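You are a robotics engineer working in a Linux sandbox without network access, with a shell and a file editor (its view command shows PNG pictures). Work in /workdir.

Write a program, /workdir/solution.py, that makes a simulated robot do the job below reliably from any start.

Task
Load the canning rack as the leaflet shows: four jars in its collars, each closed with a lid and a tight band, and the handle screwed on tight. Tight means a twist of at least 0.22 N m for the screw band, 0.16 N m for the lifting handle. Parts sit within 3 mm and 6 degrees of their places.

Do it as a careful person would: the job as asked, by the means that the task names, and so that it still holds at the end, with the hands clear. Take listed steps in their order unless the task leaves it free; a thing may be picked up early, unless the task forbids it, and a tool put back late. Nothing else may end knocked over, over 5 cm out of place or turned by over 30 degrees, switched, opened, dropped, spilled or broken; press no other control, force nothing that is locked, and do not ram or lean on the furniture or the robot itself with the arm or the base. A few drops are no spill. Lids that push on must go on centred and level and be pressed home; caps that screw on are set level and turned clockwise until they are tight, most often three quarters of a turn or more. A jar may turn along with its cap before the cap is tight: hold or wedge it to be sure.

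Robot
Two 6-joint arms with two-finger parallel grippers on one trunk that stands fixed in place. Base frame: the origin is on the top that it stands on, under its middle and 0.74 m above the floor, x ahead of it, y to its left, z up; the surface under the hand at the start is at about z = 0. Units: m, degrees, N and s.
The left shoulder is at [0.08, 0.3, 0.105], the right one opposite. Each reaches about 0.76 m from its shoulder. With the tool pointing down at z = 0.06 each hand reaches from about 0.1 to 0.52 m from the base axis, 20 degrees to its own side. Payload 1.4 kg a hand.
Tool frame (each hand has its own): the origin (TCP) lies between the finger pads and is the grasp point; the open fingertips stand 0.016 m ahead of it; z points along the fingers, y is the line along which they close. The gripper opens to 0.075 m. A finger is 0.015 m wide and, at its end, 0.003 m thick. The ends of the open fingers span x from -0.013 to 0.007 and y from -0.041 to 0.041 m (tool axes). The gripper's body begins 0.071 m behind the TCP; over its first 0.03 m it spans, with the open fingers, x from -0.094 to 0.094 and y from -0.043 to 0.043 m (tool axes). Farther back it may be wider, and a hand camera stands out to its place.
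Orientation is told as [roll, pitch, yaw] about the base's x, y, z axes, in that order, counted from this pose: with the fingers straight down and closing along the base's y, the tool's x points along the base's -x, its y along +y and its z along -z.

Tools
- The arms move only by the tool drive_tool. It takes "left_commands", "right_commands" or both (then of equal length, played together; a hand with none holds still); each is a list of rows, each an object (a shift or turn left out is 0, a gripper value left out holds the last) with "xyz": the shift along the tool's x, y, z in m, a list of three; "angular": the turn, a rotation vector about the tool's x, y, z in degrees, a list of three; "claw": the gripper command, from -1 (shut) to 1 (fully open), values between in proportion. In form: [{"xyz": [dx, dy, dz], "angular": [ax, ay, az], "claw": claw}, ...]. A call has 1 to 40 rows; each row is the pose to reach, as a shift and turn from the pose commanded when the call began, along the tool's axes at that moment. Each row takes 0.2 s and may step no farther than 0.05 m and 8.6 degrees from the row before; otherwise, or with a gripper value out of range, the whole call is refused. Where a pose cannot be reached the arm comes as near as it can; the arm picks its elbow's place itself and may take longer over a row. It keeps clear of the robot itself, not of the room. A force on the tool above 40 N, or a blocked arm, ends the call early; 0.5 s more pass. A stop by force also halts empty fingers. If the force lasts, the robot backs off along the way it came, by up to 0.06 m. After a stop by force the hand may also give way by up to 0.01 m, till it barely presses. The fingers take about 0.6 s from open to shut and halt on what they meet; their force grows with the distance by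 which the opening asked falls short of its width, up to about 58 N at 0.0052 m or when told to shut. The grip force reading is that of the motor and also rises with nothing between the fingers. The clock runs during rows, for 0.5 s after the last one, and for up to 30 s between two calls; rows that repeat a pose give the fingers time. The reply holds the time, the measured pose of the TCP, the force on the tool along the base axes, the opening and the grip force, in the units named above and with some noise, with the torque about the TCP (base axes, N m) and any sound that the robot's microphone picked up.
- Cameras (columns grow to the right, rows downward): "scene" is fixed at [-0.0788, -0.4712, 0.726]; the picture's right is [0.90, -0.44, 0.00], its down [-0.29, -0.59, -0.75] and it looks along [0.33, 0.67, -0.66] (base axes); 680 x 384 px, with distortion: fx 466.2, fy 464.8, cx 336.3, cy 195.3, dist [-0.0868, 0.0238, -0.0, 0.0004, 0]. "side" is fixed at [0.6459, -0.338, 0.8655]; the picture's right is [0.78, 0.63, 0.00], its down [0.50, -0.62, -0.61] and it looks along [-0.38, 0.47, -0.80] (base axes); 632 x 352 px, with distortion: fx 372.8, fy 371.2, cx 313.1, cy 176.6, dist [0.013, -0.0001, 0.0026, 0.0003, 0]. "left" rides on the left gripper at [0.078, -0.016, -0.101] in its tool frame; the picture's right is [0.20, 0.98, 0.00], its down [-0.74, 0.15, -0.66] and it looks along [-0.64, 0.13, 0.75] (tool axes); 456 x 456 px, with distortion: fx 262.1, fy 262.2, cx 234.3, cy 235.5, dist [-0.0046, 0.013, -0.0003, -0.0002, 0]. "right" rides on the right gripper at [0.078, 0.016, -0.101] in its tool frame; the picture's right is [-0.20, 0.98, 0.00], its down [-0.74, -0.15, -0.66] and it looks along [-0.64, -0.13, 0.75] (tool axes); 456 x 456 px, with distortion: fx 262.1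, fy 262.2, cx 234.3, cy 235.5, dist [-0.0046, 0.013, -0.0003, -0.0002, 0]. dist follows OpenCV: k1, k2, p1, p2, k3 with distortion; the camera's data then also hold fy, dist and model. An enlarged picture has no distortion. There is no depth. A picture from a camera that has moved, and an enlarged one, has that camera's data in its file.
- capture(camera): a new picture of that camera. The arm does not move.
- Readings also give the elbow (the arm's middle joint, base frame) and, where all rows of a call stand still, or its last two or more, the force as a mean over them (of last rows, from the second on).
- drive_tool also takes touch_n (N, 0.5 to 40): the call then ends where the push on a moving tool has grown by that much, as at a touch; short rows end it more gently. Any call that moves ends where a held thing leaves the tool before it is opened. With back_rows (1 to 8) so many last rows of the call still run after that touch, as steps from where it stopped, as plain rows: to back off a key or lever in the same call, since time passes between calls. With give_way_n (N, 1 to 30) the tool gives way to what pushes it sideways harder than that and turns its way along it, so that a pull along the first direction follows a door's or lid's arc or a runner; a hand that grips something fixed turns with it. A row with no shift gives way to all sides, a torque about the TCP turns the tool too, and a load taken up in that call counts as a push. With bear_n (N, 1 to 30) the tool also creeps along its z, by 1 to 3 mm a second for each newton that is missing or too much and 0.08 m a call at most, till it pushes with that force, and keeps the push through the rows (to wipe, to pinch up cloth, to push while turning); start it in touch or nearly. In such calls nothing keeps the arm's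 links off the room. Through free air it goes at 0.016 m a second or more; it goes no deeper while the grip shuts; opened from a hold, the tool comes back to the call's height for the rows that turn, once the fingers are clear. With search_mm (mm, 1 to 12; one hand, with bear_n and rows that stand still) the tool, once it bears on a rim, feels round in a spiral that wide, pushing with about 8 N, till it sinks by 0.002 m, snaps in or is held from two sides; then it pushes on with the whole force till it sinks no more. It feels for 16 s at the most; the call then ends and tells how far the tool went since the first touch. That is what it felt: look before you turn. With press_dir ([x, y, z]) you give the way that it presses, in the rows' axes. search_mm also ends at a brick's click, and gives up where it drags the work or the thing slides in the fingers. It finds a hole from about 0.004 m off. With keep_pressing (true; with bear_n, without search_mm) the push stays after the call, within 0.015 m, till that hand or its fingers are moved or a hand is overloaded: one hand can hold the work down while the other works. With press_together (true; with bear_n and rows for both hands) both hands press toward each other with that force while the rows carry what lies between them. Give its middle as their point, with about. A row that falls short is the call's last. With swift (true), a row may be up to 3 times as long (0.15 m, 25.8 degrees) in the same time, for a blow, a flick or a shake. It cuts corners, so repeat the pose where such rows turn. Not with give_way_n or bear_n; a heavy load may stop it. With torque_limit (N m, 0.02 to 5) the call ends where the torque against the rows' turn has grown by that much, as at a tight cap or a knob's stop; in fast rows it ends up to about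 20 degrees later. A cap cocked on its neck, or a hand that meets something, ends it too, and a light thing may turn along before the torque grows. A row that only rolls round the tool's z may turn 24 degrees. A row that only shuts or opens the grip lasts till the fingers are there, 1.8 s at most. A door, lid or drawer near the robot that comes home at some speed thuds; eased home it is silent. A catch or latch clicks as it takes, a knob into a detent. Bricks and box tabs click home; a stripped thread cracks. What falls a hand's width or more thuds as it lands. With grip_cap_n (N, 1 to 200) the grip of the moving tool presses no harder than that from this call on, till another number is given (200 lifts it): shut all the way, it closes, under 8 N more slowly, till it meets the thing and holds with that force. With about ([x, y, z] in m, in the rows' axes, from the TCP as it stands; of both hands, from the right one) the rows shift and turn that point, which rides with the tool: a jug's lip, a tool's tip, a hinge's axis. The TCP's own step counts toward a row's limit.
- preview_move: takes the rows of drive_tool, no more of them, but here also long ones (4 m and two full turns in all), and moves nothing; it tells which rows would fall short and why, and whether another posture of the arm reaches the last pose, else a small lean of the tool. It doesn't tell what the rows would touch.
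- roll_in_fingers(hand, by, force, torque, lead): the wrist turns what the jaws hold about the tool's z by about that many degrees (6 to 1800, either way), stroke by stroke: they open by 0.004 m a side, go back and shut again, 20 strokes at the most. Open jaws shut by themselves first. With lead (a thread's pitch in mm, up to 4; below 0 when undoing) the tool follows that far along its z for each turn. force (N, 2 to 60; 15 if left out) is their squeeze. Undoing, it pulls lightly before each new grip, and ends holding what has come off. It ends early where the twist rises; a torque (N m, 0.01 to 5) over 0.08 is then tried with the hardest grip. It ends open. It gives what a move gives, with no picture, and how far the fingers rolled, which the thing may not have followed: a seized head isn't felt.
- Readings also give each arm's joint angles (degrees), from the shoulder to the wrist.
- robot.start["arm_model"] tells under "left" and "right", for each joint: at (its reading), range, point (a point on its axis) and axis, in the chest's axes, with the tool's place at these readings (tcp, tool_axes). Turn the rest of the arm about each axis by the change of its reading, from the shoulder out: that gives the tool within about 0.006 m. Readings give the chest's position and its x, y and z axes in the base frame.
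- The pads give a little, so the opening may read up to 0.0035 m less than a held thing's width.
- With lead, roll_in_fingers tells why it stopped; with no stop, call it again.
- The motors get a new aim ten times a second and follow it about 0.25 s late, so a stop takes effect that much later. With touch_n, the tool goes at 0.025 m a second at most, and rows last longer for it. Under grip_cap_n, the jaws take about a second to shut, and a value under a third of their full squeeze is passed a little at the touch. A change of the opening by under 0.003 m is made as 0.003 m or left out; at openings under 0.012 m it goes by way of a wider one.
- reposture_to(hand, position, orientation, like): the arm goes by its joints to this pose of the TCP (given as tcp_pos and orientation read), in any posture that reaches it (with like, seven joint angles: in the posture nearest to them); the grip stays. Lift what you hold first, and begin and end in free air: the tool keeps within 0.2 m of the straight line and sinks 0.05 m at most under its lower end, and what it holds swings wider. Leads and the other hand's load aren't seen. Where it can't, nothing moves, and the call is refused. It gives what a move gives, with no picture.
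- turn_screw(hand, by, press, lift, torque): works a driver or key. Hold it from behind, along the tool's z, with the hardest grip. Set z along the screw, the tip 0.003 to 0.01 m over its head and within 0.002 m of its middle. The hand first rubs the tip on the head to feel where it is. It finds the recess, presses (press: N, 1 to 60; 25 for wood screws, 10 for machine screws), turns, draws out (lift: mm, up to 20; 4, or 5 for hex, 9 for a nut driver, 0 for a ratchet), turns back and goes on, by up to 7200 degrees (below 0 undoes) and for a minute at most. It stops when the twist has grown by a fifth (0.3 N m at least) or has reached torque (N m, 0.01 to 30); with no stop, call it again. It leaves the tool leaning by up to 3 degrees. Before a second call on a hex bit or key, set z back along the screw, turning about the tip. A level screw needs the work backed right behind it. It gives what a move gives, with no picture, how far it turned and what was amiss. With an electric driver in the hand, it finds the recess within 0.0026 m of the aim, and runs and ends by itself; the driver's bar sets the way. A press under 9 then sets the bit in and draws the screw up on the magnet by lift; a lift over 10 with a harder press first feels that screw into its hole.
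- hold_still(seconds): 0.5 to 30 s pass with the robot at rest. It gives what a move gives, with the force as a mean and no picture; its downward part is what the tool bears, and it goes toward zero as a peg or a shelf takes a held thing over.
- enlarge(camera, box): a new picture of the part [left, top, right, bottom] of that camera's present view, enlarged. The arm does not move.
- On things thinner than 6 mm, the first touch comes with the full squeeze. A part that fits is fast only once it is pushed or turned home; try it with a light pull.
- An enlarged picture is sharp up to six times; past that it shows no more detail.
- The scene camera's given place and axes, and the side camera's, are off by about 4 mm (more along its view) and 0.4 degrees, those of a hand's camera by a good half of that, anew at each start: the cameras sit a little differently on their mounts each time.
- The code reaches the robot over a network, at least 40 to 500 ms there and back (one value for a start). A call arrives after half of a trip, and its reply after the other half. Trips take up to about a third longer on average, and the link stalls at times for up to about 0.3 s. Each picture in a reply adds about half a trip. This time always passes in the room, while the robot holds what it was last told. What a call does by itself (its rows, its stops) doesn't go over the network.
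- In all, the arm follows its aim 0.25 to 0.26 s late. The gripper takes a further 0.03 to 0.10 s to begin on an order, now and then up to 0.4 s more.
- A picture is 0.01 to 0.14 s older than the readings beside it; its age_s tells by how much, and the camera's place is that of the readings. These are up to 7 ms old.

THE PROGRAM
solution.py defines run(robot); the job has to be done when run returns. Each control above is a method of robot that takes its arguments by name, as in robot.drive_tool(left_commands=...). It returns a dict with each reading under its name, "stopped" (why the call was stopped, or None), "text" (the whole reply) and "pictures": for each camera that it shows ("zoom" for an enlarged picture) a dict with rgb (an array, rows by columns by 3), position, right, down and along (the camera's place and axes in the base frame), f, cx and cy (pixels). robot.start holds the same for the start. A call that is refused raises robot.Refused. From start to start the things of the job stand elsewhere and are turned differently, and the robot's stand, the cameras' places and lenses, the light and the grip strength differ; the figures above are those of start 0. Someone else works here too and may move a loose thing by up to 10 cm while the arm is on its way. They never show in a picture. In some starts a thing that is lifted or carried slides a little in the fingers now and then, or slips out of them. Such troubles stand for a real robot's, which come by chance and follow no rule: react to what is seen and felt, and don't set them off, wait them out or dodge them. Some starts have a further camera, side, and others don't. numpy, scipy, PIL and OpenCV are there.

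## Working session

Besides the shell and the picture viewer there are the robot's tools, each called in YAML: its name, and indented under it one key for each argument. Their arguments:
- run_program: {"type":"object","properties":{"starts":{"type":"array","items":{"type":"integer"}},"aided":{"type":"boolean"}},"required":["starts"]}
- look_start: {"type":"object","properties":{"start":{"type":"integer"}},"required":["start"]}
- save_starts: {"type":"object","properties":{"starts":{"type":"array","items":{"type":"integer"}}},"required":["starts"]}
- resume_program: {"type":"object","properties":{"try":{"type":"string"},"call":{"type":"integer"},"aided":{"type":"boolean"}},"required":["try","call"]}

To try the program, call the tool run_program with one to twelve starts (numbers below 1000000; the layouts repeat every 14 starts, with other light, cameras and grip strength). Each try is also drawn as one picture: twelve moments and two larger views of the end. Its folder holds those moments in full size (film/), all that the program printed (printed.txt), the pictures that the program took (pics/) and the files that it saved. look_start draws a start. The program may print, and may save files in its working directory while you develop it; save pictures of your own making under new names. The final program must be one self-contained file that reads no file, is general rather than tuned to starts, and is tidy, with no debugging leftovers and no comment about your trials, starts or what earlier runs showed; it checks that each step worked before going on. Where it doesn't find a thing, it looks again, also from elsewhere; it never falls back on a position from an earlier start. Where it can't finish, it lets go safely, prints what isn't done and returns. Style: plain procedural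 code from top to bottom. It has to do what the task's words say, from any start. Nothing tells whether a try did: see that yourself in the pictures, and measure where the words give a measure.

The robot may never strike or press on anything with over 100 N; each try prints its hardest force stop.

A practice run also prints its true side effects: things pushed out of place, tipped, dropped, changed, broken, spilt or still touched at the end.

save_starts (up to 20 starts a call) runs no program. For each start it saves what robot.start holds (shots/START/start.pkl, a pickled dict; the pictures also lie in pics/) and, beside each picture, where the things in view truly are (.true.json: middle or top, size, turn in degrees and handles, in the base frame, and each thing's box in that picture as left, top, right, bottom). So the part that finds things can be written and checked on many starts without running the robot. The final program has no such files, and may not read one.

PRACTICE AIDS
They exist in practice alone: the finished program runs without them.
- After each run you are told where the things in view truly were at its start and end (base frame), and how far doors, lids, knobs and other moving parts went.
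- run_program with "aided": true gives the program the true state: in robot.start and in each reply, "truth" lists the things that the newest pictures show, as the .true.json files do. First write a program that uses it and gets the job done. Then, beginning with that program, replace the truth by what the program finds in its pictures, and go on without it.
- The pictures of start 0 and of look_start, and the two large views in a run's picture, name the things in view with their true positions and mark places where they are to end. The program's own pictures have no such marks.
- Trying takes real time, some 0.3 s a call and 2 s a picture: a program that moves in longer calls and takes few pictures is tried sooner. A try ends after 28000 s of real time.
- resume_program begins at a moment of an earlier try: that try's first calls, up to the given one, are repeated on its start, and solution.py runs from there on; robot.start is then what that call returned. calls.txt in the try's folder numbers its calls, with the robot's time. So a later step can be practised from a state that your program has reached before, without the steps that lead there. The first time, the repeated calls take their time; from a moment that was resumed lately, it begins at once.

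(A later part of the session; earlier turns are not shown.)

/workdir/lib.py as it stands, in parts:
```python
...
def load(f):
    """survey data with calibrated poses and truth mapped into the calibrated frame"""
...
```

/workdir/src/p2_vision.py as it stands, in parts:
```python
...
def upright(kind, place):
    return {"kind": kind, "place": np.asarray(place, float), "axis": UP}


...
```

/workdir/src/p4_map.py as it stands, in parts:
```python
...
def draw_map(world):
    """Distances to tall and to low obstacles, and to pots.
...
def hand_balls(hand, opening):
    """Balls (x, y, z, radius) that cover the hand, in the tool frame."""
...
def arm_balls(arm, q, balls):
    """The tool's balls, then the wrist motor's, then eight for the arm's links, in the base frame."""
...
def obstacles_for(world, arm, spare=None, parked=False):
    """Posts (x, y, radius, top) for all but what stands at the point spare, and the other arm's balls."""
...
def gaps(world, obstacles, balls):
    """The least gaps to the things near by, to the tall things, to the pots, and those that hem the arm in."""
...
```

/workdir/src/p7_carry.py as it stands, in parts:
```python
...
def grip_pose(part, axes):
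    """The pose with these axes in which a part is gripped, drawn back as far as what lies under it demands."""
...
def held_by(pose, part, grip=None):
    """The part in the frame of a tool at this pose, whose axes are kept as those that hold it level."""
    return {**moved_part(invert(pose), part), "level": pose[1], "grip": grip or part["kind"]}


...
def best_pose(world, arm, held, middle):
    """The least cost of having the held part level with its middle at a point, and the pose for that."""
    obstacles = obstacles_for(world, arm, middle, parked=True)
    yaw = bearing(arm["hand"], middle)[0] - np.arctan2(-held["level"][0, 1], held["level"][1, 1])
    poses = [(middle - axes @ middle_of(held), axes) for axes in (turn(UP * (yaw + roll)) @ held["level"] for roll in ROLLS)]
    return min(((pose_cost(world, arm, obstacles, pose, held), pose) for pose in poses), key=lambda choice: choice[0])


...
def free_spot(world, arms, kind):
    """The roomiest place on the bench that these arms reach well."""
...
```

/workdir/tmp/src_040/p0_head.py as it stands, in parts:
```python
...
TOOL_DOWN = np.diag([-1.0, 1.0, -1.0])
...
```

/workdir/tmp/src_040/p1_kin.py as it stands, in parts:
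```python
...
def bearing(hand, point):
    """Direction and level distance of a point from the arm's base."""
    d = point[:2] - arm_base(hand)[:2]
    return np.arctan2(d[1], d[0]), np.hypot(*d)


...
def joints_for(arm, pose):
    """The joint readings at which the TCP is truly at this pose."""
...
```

run_program:
  starts: [19,27,26]
  aided: true

```text
start 19: the program ran to its end; ended at 242 s after 137 calls; force stops 0; side effects: none; picture: runs/041_start19/film.png
truly, at the start (base frame, m): canning rack middle [0.175, -0.079, 0.012], turned 25.0 degrees; currant jelly jar middle [0.062, 0.083, 0.032], turned -6.0 degrees; sealing lid middle [0.165, 0.169, 0.026], turned -105.0 degrees; currant jelly jar middle [0.357, 0.127, 0.032], turned 105.0 degrees; sealing lid middle [0.143, 0.088, 0.026], turned -105.0 degrees; currant jelly jar middle [0.238, -0.282, 0.032], turned 121.0 degrees; sealing lid middle [0.275, -0.368, 0.026], turned -90.0 degrees; currant jelly jar middle [0.341, -0.156, 0.032], turned 92.0 degrees; sealing lid middle [0.275, -0.452, 0.026], turned -90.0 degrees; lifting handle middle [0.388, -0.289, 0.017], turned 32.0 degrees; screw band middle [0.467, 0.02, 0.007], turned -21.0 degrees; screw band middle [0.431, 0.214, 0.007], turned -93.0 degrees; screw band middle [0.362, -0.478, 0.007], turned 34.0 degrees; screw band middle [0.139, -0.419, 0.007], turned -26.0 degrees; handle stand middle [0.378, -0.251, 0.011], turned -104.0 degrees; lid stand middle [0.275, -0.41, 0.012], turned -90.0 degrees
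truly, at the end (base frame, m): canning rack middle [0.175, -0.079, 0.012], turned 25.0 degrees; currant jelly jar middle [0.062, 0.083, 0.032], turned -6.0 degrees; sealing lid middle [0.165, 0.169, 0.026], turned -105.0 degrees; currant jelly jar middle [0.357, 0.127, 0.032], turned 105.0 degrees; sealing lid middle [0.143, 0.088, 0.026], turned -105.0 degrees; currant jelly jar middle [0.152, -0.14, 0.036], turned 176.0 degrees; sealing lid middle [0.275, -0.368, 0.026], turned -90.0 degrees; currant jelly jar middle [0.341, -0.156, 0.032], turned 92.0 degrees; sealing lid middle [0.275, -0.452, 0.026], turned -90.0 degrees; lifting handle middle [0.388, -0.289, 0.017], turned 32.0 degrees; screw band middle [0.467, 0.02, 0.007], turned -21.0 degrees; screw band middle [0.431, 0.214, 0.007], turned -93.0 degrees; screw band middle [0.362, -0.478, 0.007], turned 34.0 degrees; screw band middle [0.139, -0.419, 0.007], turned -26.0 degrees; handle stand middle [0.378, -0.251, 0.011], turned -104.0 degrees; lid stand middle [0.154, 0.128, 0.012], turned -105.0 degrees

start 27: the program ran to its end; ended at 250 s after 146 calls; force stops 0; side effects: none; picture: runs/041_start27/film.png
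truly, at the start (base frame, m): canning rack middle [0.286, 0.028, 0.012], turned -83.0 degrees; currant jelly jar middle [0.399, 0.19, 0.032], turned 34.0 degrees; sealing lid middle [0.32, 0.37, 0.026], turned -61.0 degrees; currant jelly jar middle [0.333, -0.175, 0.032], turned -171.0 degrees; sealing lid middle [0.36, 0.296, 0.026], turned -61.0 degrees; currant jelly jar middle [0.31, -0.47, 0.032], turned 0.0 degrees; sealing lid middle [0.253, -0.304, 0.026], turned -90.0 degrees; currant jelly jar middle [0.437, 0.07, 0.032], turned 55.0 degrees; sealing lid middle [0.253, -0.388, 0.026], turned -90.0 degrees; lifting handle middle [0.343, -0.305, 0.013], turned -106.0 degrees; screw band middle [0.517, 0.264, 0.007], turned -177.0 degrees; screw band middle [0.138, 0.141, 0.007], turned 13.0 degrees; screw band middle [0.099, -0.13, 0.007], turned 6.0 degrees; screw band middle [0.452, -0.055, 0.007], turned -61.0 degrees; lid stand middle [0.34, 0.333, 0.012], turned -61.0 degrees; handle stand middle [0.44, -0.165, 0.011], turned -90.0 degrees
truly, at the end (base frame, m): canning rack middle [0.286, 0.028, 0.012], turned -83.0 degrees; currant jelly jar middle [0.399, 0.19, 0.032], turned 34.0 degrees; sealing lid middle [0.32, 0.37, 0.026], turned -61.0 degrees; currant jelly jar middle [0.337, -0.012, 0.036], turned 98.0 degrees; sealing lid middle [0.36, 0.296, 0.026], turned -61.0 degrees; currant jelly jar middle [0.31, -0.47, 0.032], turned 0.0 degrees; sealing lid middle [0.253, -0.304, 0.026], turned -90.0 degrees; currant jelly jar middle [0.437, 0.07, 0.032], turned 55.0 degrees; sealing lid middle [0.253, -0.388, 0.026], turned -90.0 degrees; lifting handle middle [0.343, -0.305, 0.013], turned -106.0 degrees; screw band middle [0.517, 0.264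, 0.007], turned -177.0 degrees; screw band middle [0.138, 0.141, 0.007], turned 13.0 degrees; screw band middle [0.099, -0.13, 0.007], turned 6.0 degrees; screw band middle [0.452, -0.055, 0.007], turned -61.0 degrees; handle stand middle [0.44, -0.165, 0.011], turned -90.0 degrees; canning leaflet middle [0.641, 0.007, 0.133], turned -90.0 degrees

start 26: the program ran to its end; ended at 227 s after 125 calls; force stops 0; side effects: none; picture: runs/041_start26/film.png
truly, at the start (base frame, m): canning rack middle [0.166, 0.121, 0.012], turned -164.0 degrees; currant jelly jar middle [0.475, 0.425, 0.032], turned 6.0 degrees; sealing lid middle [0.209, 0.377, 0.026], turned -75.0 degrees; currant jelly jar middle [0.336, 0.058, 0.032], turned 158.0 degrees; sealing lid middle [0.23, 0.296, 0.026], turned -75.0 degrees; currant jelly jar middle [0.308, -0.054, 0.032], turned -125.0 degrees; sealing lid middle [0.284, -0.186, 0.026], turned -85.0 degrees; currant jelly jar middle [0.118, -0.077, 0.032], turned -108.0 degrees; sealing lid middle [0.291, -0.27, 0.026], turned -85.0 degrees; lifting handle middle [0.396, -0.3, 0.012], turned -19.0 degrees; screw band middle [0.447, 0.254, 0.007], turned 0.0 degrees; screw band middle [0.335, 0.319, 0.007], turned -93.0 degrees; screw band middle [0.42, 0.096, 0.007], turned -102.0 degrees; screw band middle [0.201, -0.17, 0.007], turned 169.0 degrees; lid stand middle [0.287, -0.228, 0.012], turned -85.0 degrees; lid stand middle [0.219, 0.337, 0.012], turned -75.0 degrees
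truly, at the end (base frame, m): canning rack middle [0.166, 0.121, 0.012], turned -164.0 degrees; currant jelly jar middle [0.475, 0.425, 0.032], turned 6.0 degrees; sealing lid middle [0.209, 0.377, 0.026], turned -75.0 degrees; currant jelly jar middle [0.221, 0.09, 0.036], turned 146.0 degrees; sealing lid middle [0.23, 0.296, 0.026], turned -75.0 degrees; currant jelly jar middle [0.308, -0.054, 0.032], turned -125.0 degrees; sealing lid middle [0.284, -0.186, 0.026], turned -85.0 degrees; currant jelly jar middle [0.118, -0.077, 0.032], turned -108.0 degrees; sealing lid middle [0.291, -0.27, 0.026], turned -85.0 degrees; lifting handle middle [0.396, -0.3, 0.012], turned -19.0 degrees; screw band middle [0.335, 0.319, 0.007], turned -93.0 degrees; screw band middle [0.42, 0.096, 0.007], turned -102.0 degrees; screw band middle [0.201, -0.17, 0.007], turned 169.0 degrees; lid stand middle [0.219, 0.337, 0.012], turned -75.0 degrees; handle stand middle [0.44, -0.065, 0.011], turned -90.0 degrees; lid stand middle [0.287, -0.228, 0.012], turned -85.0 degrees
```

```bash
cd /workdir; for s in 19 27 26; do grep -E "feel_bench|fit \['|left |calibrated" runs/041_start$s/log.txt | grep -v "fit \['[a-z]*'\]" | cut -c1-220; echo; done
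```

```text
[  70  102.2]     fit ['right', 'left'] [174.8 -78.6   0. ] 0.65 [[-0.6, -0.1, -1.0, 2.5, 0.8, -1.4], [0.6, 0.1, -1.1, -1.7, 2.2, 2.0]]
[  70  102.2]   calibrated True [174.8 -78.6   0. ] 24.165882024559835
[  78  138.3]     left 6.6 l [359.9 300.   15.1] q [ -0.  21. 106.  54.  -0.  -0.] lean 0 F [-0.9, -0.3, 1.1] M [0.04, -0.02, 0.03] w 0.0751 g 0.2
[  79  140.4]   feel_bench left -1.0
[  92  164.7]     left 11.7 r [ 179.4 -574.6   20.2] q [-66.  20. 105.  55.   1.   0.] lean 0 F [-0.7, 1.4, 0.7] M [0.01, 0.02, -0.01] w 0.0751 g 0.0
[  93  166.8]   feel_bench right 3.9
[  93  166.8]   fit ['right', 'left'] [174.8 -78.9   0. ] 0.68 [[-1.0, 0.1, -1.3, 2.5, 0.9, -3.2], [1.0, -0.1, -1.0, -1.7, 2.2, 2.4]]
[ 100  180.9]   left 7.4 l [358.6 300.   15.9] q [ -0.  21. 105.  54.  -0.  -0.] lean 0 F [-0.3, -1.4, -0.4] M [-0.01, 0.05, -0.01] w 0.0751 g 0.0
[ 101  183.0] feel_bench left -0.2
[ 110  197.7]   left 8.3 r [ 180.  -575.2   16.8] q [-66.  20. 106.  54.   0.  -0.] lean 0 F [0.8, -0.4, 1.9] M [0.02, -0.01, 0.0] w 0.0751 g 0.1
[ 111  199.8] feel_bench right 0.7
[ 134  238.1]   left -1.3 r [ 150.5 -140.4   49.6] q [ 60.  -7. 129.  58.  -1.  -1.] lean 1 F [0.8, -0.2, 1.3] M [0.01, 0.04, 0.02] w 0.0556 g 21.5

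[  74  101.1]     fit ['left', 'right'] [289.6  29.4   0. ] 0.7 [[-2.6, -1.0, -1.0, -3.0, -0.2, 2.1], [2.6, 1.0, -0.6, -0.0, -0.3, -1.7]]
[  74  101.1]   calibrated True [289.6  29.4   0. ] 7.286376001769168
[  89  148.6]     left 7.4 l [239.2 540.2  15.9] q [ 47.  19. 108.  55.   1.  43.] lean 0 F [1.9, 1.1, 0.5] M [0.03, 0.06, 0.01] w 0.075 g 0.0
[  90  150.6]   feel_bench left -0.3
[ 104  175.0]     left 10.2 r [ 209.2 -560.3   18.7] q [-52.  11. 117.  52.   1. -89.] lean 0 F [0.5, 0.5, 1.3] M [0.03, 0.05, -0.03] w 0.075 g 0.1
[ 105  177.0]   feel_bench right 2.6
[ 105  177.0]   fit ['left', 'right'] [289.7  29.1   0. ] 0.7 [[-2.5, -1.2, -0.9, -3.0, -0.2, 2.1], [2.5, 1.2, -0.8, -0.1, -0.3, -2.5]]
[ 113  193.5]   left 7.4 l [238.2 540.6  15.9] q [ 47.  19. 108.  55.   1.  43.] lean 0 F [0.9, 0.5, 1.6] M [0.0, 0.09, 0.01] w 0.075 g 0.0
[ 114  195.5] feel_bench left -0.2
[ 122  210.2]   left 7.6 r [ 209.3 -559.8   16.1] q [-52.  11. 118.  52.   1. -89.] lean 0 F [0.2, 1.6, 2.0] M [0.05, 0.09, -0.03] w 0.075 g 0.0
[ 123  212.2] feel_bench right -0.0
[ 143  246.6]   left -1.0 r [338.1  -8.5  50.5] q [ 40.  27.  88.  65.  -0. 105.] lean 0 F [-0.1, 1.1, -1.2] M [-0.05, -0.02, 0.0] w 0.0552 g 22.1

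[  74  111.5]     fit ['left', 'right'] [155.3 123.5   0. ] 0.91 [[6.4, -1.5, -4.6, 0.3, 2.2, 0.9], [-6.4, 1.5, -0.8, -1.3, 1.3, 0.7]]
[  74  111.5]   calibrated True [155.3 123.5   0. ] 16.417520780073087
[  86  156.6]     left 6.3 l [240.4 539.5  14.8] q [ 54.  19. 106.  50.   3.   2.] lean 0 F [0.2, 0.1, 1.3] M [-0.03, -0.01, 0.04] w 0.0751 g 0.1
[  87  158.7]   feel_bench left -1.3
[  90  163.3]   feel_bench right None
[  90  163.3]   fit ['left', 'right'] [155.3 123.4   0. ] 0.9 [[6.4, -1.4, -4.3, 0.3, 2.2, 1.4], [-6.4, 1.4, -0.8, -1.3, 1.3, 0.7]]
[  99  180.8]   left 7.9 l [238.5 538.   16.4] q [ 54.  20. 106.  51.   3.   2.] lean 0 F [-1.5, -1.2, -0.1] M [-0.02, 0.0, 0.02] w 0.0751 g 0.1
[ 100  182.9] feel_bench left 0.3
[ 100  182.9] feel_bench right None
[ 122  223.8]   left -1.2 l [210.2  93.3  50. ] q [-54.   7. 113.  56.   4.   1.] lean 0 F [-1.0, 1.4, -1.1] M [-0.03, -0.02, 0.0] w 0.0553 g 21.8
```

```bash
cd /workdir; cat > t81.py <<'E'
from lib import *
for d in ['runs/041_start26']+sorted(glob.glob('runs/040_start*'))+['runs/036_start9','runs/036_start11','runs/036_start6']:
    fs=sorted(glob.glob(d+'/ckpt/*.pkl'),key=lambda f:int(f.split('/')[-1][:-4]))
    w,D=pickle.load(open(fs[0],'rb')); draw_map(w); out=d[5:]
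    for h,arm in w['arms'].items():
        spot = upright("band", free_spot(w, [arm], "band"))
        cost, pose = best_pose(w, arm, held_by(grip_pose(spot, TOOL_DOWN), spot), spot["place"])
        out+=f" | {h} {spot['place'][:2].round(3)} r {bearing(h,spot['place'])[1]:.2f} c {cost:.1f}"
        if cost>3: out+=str(np.round(gaps(w,obstacles_for(w,arm,spot['place'],True),arm_balls(arm,joints_for(arm,pose),hand_balls(h,.072))),3))
    print(out)
E
python3 t81.py
```

```text
041_start26 | left [0.24 0.54] r 0.30 c 0.0 | right [ 0.325 -0.44 ] r 0.30 c 3.2[0.028 0.023 0.002 0.156]
040_start14 | left [0.18  0.025] r 0.30 c 0.0 | right [ 0.36 -0.3 ] r 0.30 c 0.7
040_start15 | left [0.27  0.515] r 0.30 c 0.0 | right [ 0.245 -0.065] r 0.30 c 0.0
040_start16 | left [0.36 0.3 ] r 0.30 c 0.1 | right [ 0.18  -0.575] r 0.30 c 0.0
040_start17 | left [0.18  0.575] r 0.30 c 0.0 | right [ 0.365 -0.31 ] r 0.31 c 2.1
040_start18 | left [0.18  0.575] r 0.30 c 0.0 | right [ 0.345 -0.365] r 0.29 c 2.8
040_start19 | left [0.36 0.3 ] r 0.30 c 0.0 | right [ 0.18  -0.575] r 0.30 c 0.0
040_start20 | left [0.35  0.445] r 0.32 c 0.1 | right [ 0.32 -0.45] r 0.30 c 3.2[0.047 0.014 0.014 0.111]
040_start21 | left [0.18  0.575] r 0.30 c 0.0 | right [ 0.24 -0.06] r 0.30 c 0.0
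040_start22 | left [0.18  0.575] r 0.30 c 0.0 | right [ 0.335 -0.42 ] r 0.30 c 0.0
040_start24 | left [0.355 0.245] r 0.30 c 0.2 | right [ 0.35  -0.355] r 0.30 c 0.0
040_start26 | left [0.24 0.54] r 0.30 c 0.0 | right [ 0.325 -0.44 ] r 0.30 c 3.6[0.028 0.02  0.    0.156]
040_start27 | left [0.24 0.54] r 0.30 c 0.1 | right [ 0.21 -0.56] r 0.30 c 0.2
036_start9 | left [0.155 0.015] r 0.30 c 0.0 | right [ 0.3  -0.12] r 0.30 c 0.0
036_start11 | left [0.155 0.585] r 0.30 c 0.0 | right [ 0.355 -0.355] r 0.30 c 1.1
036_start6 | left [0.26  0.525] r 0.30 c 0.0 | right [ 0.32 -0.45] r 0.30 c 3.2[0.057 0.025 0.001 0.154]
```

```bash
cd /workdir; cat mk.sh; wc -l src/*.py; cat exp_full.py; cat t81.py; grep -n "def free_spot" -A40 src/p4_map.py
```

```text
#!/bin/sh
# usage: mk.sh exp.py  -> dev build ; mk.sh -> final build
cd /workdir
if [ -n "$1" ]; then cat src/p*.py dev.py "$@" > solution.py; else cat src/p*.py > solution.py; fi
python3 -m py_compile solution.py
    76 src/p0_head.py
   108 src/p1_kin.py
   441 src/p2_vision.py
   149 src/p3_motion.py
   291 src/p4_map.py
    97 src/p5_calib.py
   142 src/p6_survey.py
   398 src/p7_carry.py
   340 src/p8_screw.py
    70 src/p9_run.py
  2112 total
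def main(robot):
    _run(robot)
from lib import *
for d in ['runs/041_start26']+sorted(glob.glob('runs/040_start*'))+['runs/036_start9','runs/036_start11','runs/036_start6']:
    fs=sorted(glob.glob(d+'/ckpt/*.pkl'),key=lambda f:int(f.split('/')[-1][:-4]))
    w,D=pickle.load(open(fs[0],'rb')); draw_map(w); out=d[5:]
    for h,arm in w['arms'].items():
        spot = upright("band", free_spot(w, [arm], "band"))
        cost, pose = best_pose(w, arm, held_by(grip_pose(spot, TOOL_DOWN), spot), spot["place"])
        out+=f" | {h} {spot['place'][:2].round(3)} r {bearing(h,spot['place'])[1]:.2f} c {cost:.1f}"
        if cost>3: out+=str(np.round(gaps(w,obstacles_for(w,arm,spot['place'],True),arm_balls(arm,joints_for(arm,pose),hand_balls(h,.072))),3))
    print(out)
```

```bash
cd /workdir; cat src/p4_map.py; cat src/p5_calib.py
```

```text
# ---------------------------------------------------------------- what stands where

MAP_STEP = 0.005
MAP_GRID = level_grid([0.3, 0, 0], 1.05, MAP_STEP)[100:-100]
POT_OVERHANG, POT_HEIGHT = 0.035, 0.168  # a pot's rim stands out over the patch of bench that it covers
WALL_GAP = 0.06  # a wall may stand this far beyond either end of the bench


def map_value(layer, points):
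    cells = (np.asarray(points)[..., :2] - MAP_GRID[0, 0, :2]) / MAP_STEP
    return ndimage.map_coordinates(layer, np.moveaxis(cells, -1, 0), order=1, mode="nearest")


def distance_to(cells):
    return MAP_STEP * ndimage.distance_transform_edt(~cells) if cells.any() else np.ones(cells.shape)


def bare_cells(view, colours):
    """The map's cells in which this view sees the bare bench."""
    sight = MAP_GRID - view["pose"][0]
    steep = np.hypot(sight[..., 0], sight[..., 1]) < np.tan(np.radians(66)) * view["pose"][0][2]
    return steep & lookup(view, ndimage.binary_opening(colours["wood"], iterations=2), MAP_GRID)


def draw_map(world):
    """Distances to tall and to low obstacles, and to pots.

    Tall is what lies off the bench or covers much of it; if it is on the bench and narrow, it may be a pot.
    """
    labels = ndimage.label(world["bare"])[0]
    sizes = np.bincount(labels.ravel())[labels] * world["bare"]
    bench = np.zeros(labels.shape, np.uint8)
    cv2.fillConvexPoly(bench, cv2.convexHull(np.argwhere(sizes > 0.1 * sizes.max())[:, ::-1].astype(np.int32)), 1)
    own = np.zeros(labels.shape, bool)
    for centre in [arm_base(hand) for hand in HANDS] + [np.zeros(3)]:
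        own |= np.linalg.norm(MAP_GRID - centre, axis=2) < 0.13
    covered = (sizes < 40) & ~own
    if world["rack"] is None:
        covered &= bench == 0
    else:
        covered &= np.abs((MAP_GRID - world["rack"][0]) @ world["rack"][1]).max(2) > PLATE_HALF + 0.015
    to_bulk = distance_to(distance_to(~covered) > 0.06)
    tall = covered & (to_bulk < 0.085)
    for part in world["parts"]:
        near = np.linalg.norm(MAP_GRID - at_height(middle_of(part), 0), axis=2) < (0.065 if part["kind"] == "handle" else 0.04)
        tall &= ~near | (to_bulk < 0.055)
        covered &= ~near | (part["kind"] == "lid")
    world["to_tall"] = distance_to(tall) - distance_to(~tall)
    world["to_low"] = distance_to(ndimage.binary_opening(covered, iterations=2))
    standing = ndimage.binary_opening(tall & (bench > 0), iterations=6)
    wide = ndimage.binary_opening(standing, np.ones((1, int(0.35 / MAP_STEP))))
    world["to_pot"] = distance_to(standing & (distance_to(wide) > 0.07)) - POT_OVERHANG
    world["walls"] = MAP_GRID[bench > 0, 1].min(initial=0) - WALL_GAP, MAP_GRID[bench > 0, 1].max(initial=0) + WALL_GAP


def middle_of(part):
    return part["place"] + part["axis"] * LENGTH.get(part["kind"], 0) / 2


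def apart(a, b):
    return np.hypot(*(np.asarray(a) - b)[:2])


def over_rack(world, point, margin=0.0):
    return np.abs(((point - world["rack"][0]) @ world["rack"][1])[:2]).max() < PLATE_HALF + margin


def clashes(a, b):
    """Whether two sightings must be of one and the same thing."""
    kinds = {a["kind"], b["kind"]}
    return apart(middle_of(a), middle_of(b)) < (0.04 if "handle" not in kinds or len(kinds) == 1 else 0.025)


def is_gone(view, colours, part):
    """Whether the view shows the part's place well, and no such part in it."""
    around = part["place"] + circle(0.03, 8) + UP * 0.02
    if np.linalg.norm(part["place"] - view["pose"][0]) > 0.36 or not lookup(view, ~hand_mask(view), around).all():
        return False
    if part["kind"] in LENGTH:
        along = np.linspace(0, LENGTH[part["kind"]], 8)[:, None] * part["axis"]
        return share(view, colours["wood"], part["place"], along) > 0.6
    top = circle(RADIUS[part["kind"]] - 0.005, 12) + UP * 0.8 * HEIGHT[part["kind"]]
    other = colours["wood"] | colours["grey"] if part["kind"] == "lid" else colours["wood"]
    return share(view, other, part["place"], top) > 0.8 and not has_colour(view, colours, part["kind"], part["place"])


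def colours_in(world, view):
    return colours_of(view, world["chroma"][view["hand"]])


def note_parts(world, view):
    """Bring the list of loose parts up to date with what this view shows."""
    colours = colours_in(world, view)
    parts = [part for part in world["parts"] if not is_gone(view, colours, part)]
    eye = view["pose"][0]
    standing = find_round_parts(view, colours)
    for part in standing + find_fallen_jars(view, colours, standing) + find_handle(view, colours):
        middle = middle_of(part)
        behind_load = any(top != "collar" for top in world["load"]) and over_rack(
            world, middle + (eye - middle) * (0.07 - middle[2]) / (eye[2] - middle[2]), 0.01)
        bench_around = map_value(world["bare"] * 1.0, middle + circle(0.05, 24)).mean()
        if over_rack(world, middle) or behind_load or bench_around < (0.4 if part["kind"] == "lid" else 0.25):
            continue
        unusual = part["kind"] == "fallen jar" or (part["kind"] == "lid" and middle[2] < PEDESTAL_TOP / 2)
        part["merit"] = part["score"] * min(1, 0.3 / np.linalg.norm(middle - eye)) * (0.85 if unusual else 1)
        if all(part["merit"] > other["merit"] for other in parts if clashes(part, other)):
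            parts = [other for other in parts if not clashes(part, other)] + [part]
    world["parts"] = parts


def note_bench(world, view):
    world["bare"] |= bare_cells(view, colours_in(world, view))


def forget(world, part):
    world["parts"] = [other for other in world["parts"] if other is not part]


def slot_foot(world, slot, kind):
    return collar_places(world["rack"])[slot] + UP * SEAT[kind]


# ---------------------------------------------------------------- keeping clear

def hand_balls(hand, opening):
    """Balls (x, y, z, radius) that cover the hand, in the tool frame."""
    balls = [[x, y, -0.076, 0.017] for x in (-0.084, -0.046, -0.008) for y in (-0.032, 0, 0.032)]
    balls += [[-0.044, 0, z, 0.032] for z in (-0.11, -0.15, -0.19)]
    balls += [[0.076, -0.016 * SIDE[hand], -0.108, 0.024], [0.04, 0, -0.125, 0.02], [0.0, 0, -0.125, 0.02]]
    for part in np.linspace(0, 1, 7):
        radius = 0.002 + 0.012 * part
        for x in np.linspace(-0.006 - 0.078 * part, 0.007 - radius, 2 + int(3 * part)):
            balls += [[x, side * (opening / 2 + radius), 0.014 - 0.072 * part, radius] for side in (-1, 1)]
    return np.array(balls)


def part_balls(part):
    """Balls that cover the underside of a part."""
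    if part["kind"] == "handle":
        return np.array([[*(part["place"] + part["axis"] * along), radius] for along, radius in
                         ((0.007, 0.01), (0.03, 0.006), (0.05, 0.006), (0.07, 0.006), (0.097, 0.016))])
    across = unit(np.cross(part["axis"], [0, 1, 0.01]))
    frame = np.array([across, np.cross(part["axis"], across), part["axis"]])
    return np.c_[part["place"] + (circle(RADIUS[part["kind"]] - 0.006, 8) + UP * 0.006) @ frame, np.full(8, 0.006)]


def moved_part(pose, part):
    return {**part, "place": pose[0] + pose[1] @ part["place"], "axis": pose[1] @ part["axis"]}


def tool_balls(arm, opening=None, held=None):
    balls = hand_balls(arm["hand"], reading(arm, "gripper_width") if opening is None else opening)
    held = held or arm["held"]
    return balls if held is None else np.r_[balls, part_balls(held)]


def arm_balls(arm, q, balls):
    """The tool's balls, then the wrist motor's, then eight for the arm's links, in the base frame."""
    hand = arm["hand"]
    position, axes = true_pose(hand, arm["errors"], forward(hand, q))
    q = q + arm["errors"][:6]
    wrist = position - axes @ WRIST_TO_TCP
    motor = wrist + axes @ turn(-UP * q[5]) @ [-0.052, 0, -0.016]
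    swing = turn(UP * q[0])
    shoulder = arm_base(hand) + arm["errors"][8:11] + swing @ [SHOULDER_OUT, 0, SHOULDER_UP]
    elbow = shoulder + swing @ [np.sin(q[1]), 0, np.cos(q[1])] * UPPER_ARM
    knuckle = wrist - swing @ [np.sin(q[1:4].sum()), 0, np.cos(q[1:4].sum())] * WRIST_LINK
    links = np.r_[np.linspace(knuckle, elbow, 4), np.linspace(elbow, shoulder, 5)[1:]]
    return np.r_[np.c_[position + balls[:, :3] @ axes.T, balls[:, 3]], [[*motor, 0.048]], np.c_[links, np.full(8, 0.048)]]


def other_arm(world, arm):
    return world["arms"]["left" if arm["hand"] == "right" else "right"]


def obstacles_for(world, arm, spare=None, parked=False):
    """Posts (x, y, radius, top) for all but what stands at the point spare, and the other arm's balls."""
    posts = [[0, 0, 0.05, 1]] + [[*arm_base(hand)[:2], 0.05, 0.15] for hand in HANDS]
    for part in world["parts"]:
        if spare is not None and apart(middle_of(part), spare) < 0.025:
            continue
        if part["kind"] == "handle":
            posts += [[x, y, radius, z + radius] for x, y, z, radius in part_balls(part)]
        else:
            posts.append([*middle_of(part)[:2], RADIUS[part["kind"]], part["place"][2] + HEIGHT[part["kind"]]])
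    if world["rack"] is not None:
        tall = SEAT["handle"] + HANDLE_LENGTH + THREAD_TRAVEL
        rack = [[*world["rack"][0][:2], 0.016, tall if world["handle_on"] else STUD_TOP]]
        for place, top in zip(collar_places(world["rack"]), world["load"]):
            rack += [[*place[:2], 0.046, PLATE_TOP], [*place[:2], RADIUS["collar"], HEIGHT["collar"]],
                     [*place[:2], RADIUS["jar"], SEAT[top] + HEIGHT[top]]]
        posts += [post for post in rack if spare is None or apart(post[:2], spare[:2]) > 0.02]
    other = other_arm(world, arm)
    q = joints_for(other, parking_pose(world, other)) if parked else joints_now(other)
    return np.array(posts), arm_balls(other, q, tool_balls(other))


def ball_gap(a, b):
    return (np.linalg.norm(a[:, None, :3] - b[:, :3], axis=2) - a[:, None, 3] - b[:, 3]).min()


def outside(out, up):
    """The distance from a block, for points that far out from its side and up from its top."""
    return np.hypot(np.maximum(out, 0), np.maximum(up, 0)) + np.minimum(np.maximum(out, up), 0)


def gaps(world, obstacles, balls):
    """The least gaps to the things near by, to the tall things, to the pots, and those that hem the arm in."""
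    posts, other = obstacles
    hand, radius = balls[:-8, :3], balls[:-8, 3]
    out = np.linalg.norm(hand[:, None, :2] - posts[:, :2], axis=2) - posts[:, 2]
    to_posts = outside(out, hand[:, 2:] - posts[:, 3]).min(1)
    to_low = np.maximum(map_value(world["to_low"], hand), hand[:, 2] - 0.008) + 0.005
    to_pot = outside(map_value(world["to_pot"], hand), hand[:, 2] - POT_HEIGHT)
    to_walls = np.minimum(balls[-8:, 1] - world["walls"][0], world["walls"][1] - balls[-8:, 1]) - balls[-8:, 3]
    hemmed = min(ball_gap(balls, other) - 0.015, ball_gap(balls[:-9], np.r_[balls[-4:], FEET]), to_walls.min())
    return *((each - radius).min() for each in (np.minimum(to_posts, to_low), map_value(world["to_tall"], hand), to_pot)), hemmed


def crowding(world, obstacles, balls):
    """A cost that is zero with room to spare and about four at a touch."""
    near, tall, pot, hemmed = gaps(world, obstacles, balls)
    return (4 * max(1 - near / 0.012, 0) ** 2 + 4 * max(1 - hemmed / 0.015, 0) ** 2
            + 2 * max(1 - tall / 0.04, 0) + 3 * max(1 - tall / 0.012, 0) + 2.5 * np.clip(1 - pot / 0.015, 0, 2.5))


def stance(hand, swing, radius, z, lean):
    """A pose given by the degrees that the arm swings outward, its distance from the base, height and lean."""
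    direction = SIDE[hand] * np.radians(swing)
    return (arm_base(hand) + [radius * np.cos(direction), radius * np.sin(direction), z],
            tool_axes(direction, np.radians(lean)))


def drawn_in(arm, pose, radius, z):
    """The pose drawn in to at most that radius and raised to at least that height."""
    direction, distance = bearing(arm["hand"], pose[0])
    position = pose[0] - max(distance - radius, 0) * np.array([np.cos(direction), np.sin(direction), 0])
    return within_reach(arm, (at_height(position, max(position[2], z)), pose[1]))


def go_to(world, arm, pose, opening=None):
    """Move to a pose in free air by the clearest of a few ways. Returns whether the held part was lost."""
    obstacles, balls = obstacles_for(world, arm), tool_balls(arm, opening)
    start, goal = joints_now(arm), joints_for(arm, pose)
    ways = [[goal]]
    for radius, z in ((0.3, 0.15), (0.22, 0.17)):
        first, last = (joints_for(arm, drawn_in(arm, each, radius, z)) for each in (tcp_pose(arm), pose))
        ways += [[first, goal], [last, goal], [first, last, goal]]
    first, last = (np.clip(q + np.radians([0, -8, -12, 12, 0, 0]), JOINT_LOW + 0.05, JOINT_HIGH - 0.05) for q in (start, goal))
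    ways += [[first, goal], [last, goal], [first, last, goal]]

    def cost(way):
        path = joint_path([start] + way, np.radians(4))
        places = [arm_balls(arm, q, balls) for q in path]
        lengths = [np.linalg.norm(b[:, :3] - a[:, :3], axis=1).max() for a, b in zip(places, places[1:])]
        costs = [crowding(world, obstacles, each) + 20 * max(0.085 - (each[:-8, 2] - each[:-8, 3]).min(), 0) for each in places]
        return np.dot(lengths, 0.5 + np.add(costs[1:], costs[:-1]) / 2) + 0.3 * max(costs) + 100 * (min(map(joint_room, way)) < 0)

    claw = None if opening is None else claw_for(opening)
    stopped = follow(arm, min(ways, key=cost), 0.03 if arm["held"] else 0.04, claw)
    lost = arm["held"] is not None and not holds(arm)
    if stopped and not lost:
        world["failed"].append(pose)
        raise RuntimeError(f"the {arm['hand']} arm was stopped on its way ({stopped})")
    return lost


def over_bench(world, arm, pose):
    """Whether the hand at this pose is well clear of the walls and of all else that is tall."""
    balls = arm_balls(arm, joints_for(arm, pose), tool_balls(arm))[:-8]
    return (map_value(world["to_tall"], balls[:, :3]) - balls[:, 3]).min() > 0.015


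def parking_pose(world, arm):
    """The arm drawn in and swung outward as far as there is room."""
    poses = [stance(arm["hand"], swing, 0.16, 0.17, 10) for swing in (80, 65, 50, 35, 20, 0)]
    return next((pose for pose in poses if over_bench(world, arm, pose)), poses[-1])


def park(world, arm):
    pose = parking_pose(world, arm)
    if np.linalg.norm(tcp_pose(arm)[0] - pose[0]) > 0.05:
        go_to(world, arm, pose)


def travel(world, arm, pose, opening=None):
    """Park the other arm, then go to a pose."""
    park(world, other_arm(world, arm))
    return go_to(world, arm, pose, opening)


# ---------------------------------------------------------------- calibration

# Usual value and spread of an arm's errors: joint offsets, base tilt, base shift, camera shift, camera turn.
ERROR_UNITS = np.r_[[np.radians(1)] * 8, [0.001] * 6, [np.radians(1)] * 3]
ERROR_MEAN = ERROR_UNITS * [0, -0.1, 0.1, 0, 0, 0, -0.15, -0.7, 0, 0, -0.7, 0, 0, 1, 0, 0, 0]
ERROR_SPREAD = ERROR_UNITS * [0.4, 0.3, 0.4, 2, 1.6, 2.4, 0.2, 0.2, 10, 3, 1, 2.5, 1.5, 1.5, 0.15, 0.15, 0.1]


def fit_errors(sightings, rack, touches=()):
    """The arms' errors and the rack's pose that best explain the sightings, and how badly they do.

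    sightings holds for each hand a list of pairs: the read pose, and the rack's pose in the camera.
    touches lists pairs of a hand and a read pose at which its open fingers touched the bench.
    """
    def unpack(values):
        return (dict(zip(sightings, ERROR_MEAN + values[3:].reshape(-1, 17))),
                (rack[0] + [values[0], values[1], 0], turn(UP * values[2]) @ rack[1]))

    def misfit(values):
        errors, placed = unpack(values)
        terms = [(own - ERROR_MEAN) / ERROR_SPREAD for own in errors.values()]
        terms += [[tip_height(true_pose(hand, errors[hand], read), OPENING) / 0.0005] for hand, read in touches]
        for hand, own in errors.items():
            mount = camera_mount(hand, own)
            for read, seen in sightings[hand]:
                position, axes = compose(compose(true_pose(hand, own, read), mount), seen)
                twist = turn_between(placed[1], axes)
                twist[2] = wrap(4 * twist[2]) / 4
                terms += [(position - placed[0]) / 0.0005, twist / np.radians(0.15)]
        return np.concatenate(terms)

    scale = np.r_[0.01, 0.01, 0.03, np.tile(ERROR_SPREAD, len(sightings))]
    fit = least_squares(misfit, 0 * scale, x_scale=scale, loss="soft_l1", f_scale=2)
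    return *unpack(fit.x), np.sqrt(np.mean(fit.fun ** 2))


def calibration_views(arm, centre):
    """Five unlike poses from which the hand's camera sees the rack."""
    least = np.clip(140 * (bearing(arm["hand"], centre)[1] - 0.37), 0, 35)
    return [within_reach(arm, looking_pose(arm, centre, height + least / 1500, np.radians(lean + least),
                                           np.radians(twist), np.radians(20 - least / 4)))
            for height, lean, twist in ((0.12, 5, 0), (0.115, 0, 75), (0.14, 25, 0), (0.115, 0, -75), (0.105, 0, 0))]


def sight_rack_all_round(world, arm):
    """Sightings of the rack from five poses, or at a pinch four, that agree with each other; else None."""
    sightings = []
    for count in range(15):
        travel(world, arm, calibration_views(arm, world["rack"][0])[count % 5])
        drive(arm, [{}])
        view = look(arm)
        seen = sight_rack(view, world["rack"][0], 0.2, world["rack"], False)
        if seen is None:
            continue
        world["rack"] = levelled(seen)
        sightings = sightings[-4:] + [(view["read"], compose(invert(view["pose"]), seen))]
        for agreeing in [sightings] * (len(sightings) == 5) + list(combinations(sightings, 4)) * (count > 8):
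            if fit_errors({arm["hand"]: agreeing}, world["rack"])[2] < 1.5:
                return agreeing
    return None


def feel_bench(world, arm):
    """The read pose at which the open fingers touch a free spot of the bench, or None if they do not."""
    spot = upright("band", free_spot(world, [arm], "band"))
    cost, pose = best_pose(world, arm, held_by(grip_pose(spot, TOOL_DOWN), spot), spot["place"])
    if cost > 3:
        return None
    travel(world, arm, way_up(arm, pose, "band")[1], OPENING)
    left = lower(arm, raised(pose, -0.008), 0.02, 0.015)
    touch = read_pose(arm["reply"], arm["hand"])
    rise(arm, "band")
    return touch if 0.001 < left < 0.015 else None


def adopt_errors(world, touches=()):
    """Fit the arms' errors and the rack's pose to the sightings. Returns whether they fit well."""
    errors, rack, misfit = fit_errors(world["sightings"], world["rack"], touches)
    if misfit < 1.5:
        world["rack"] = rack
        for hand in HANDS:
            world["arms"][hand]["errors"] = errors[hand]
    return misfit < 1.5


def calibrate(world):
    """Find both arms' errors on the rack. An arm looks anew if the rack was moved since its turn."""
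    world["sightings"] = {}
    for hand in sorted(HANDS, key=lambda hand: bearing(hand, world["rack"][0])[1]) * 3:
        found = sight_rack_all_round(world, world["arms"][hand])
        if found:
            world["sightings"][hand] = found
        if len(world["sightings"]) == 2 and adopt_errors(world):
            return True
    return False
```

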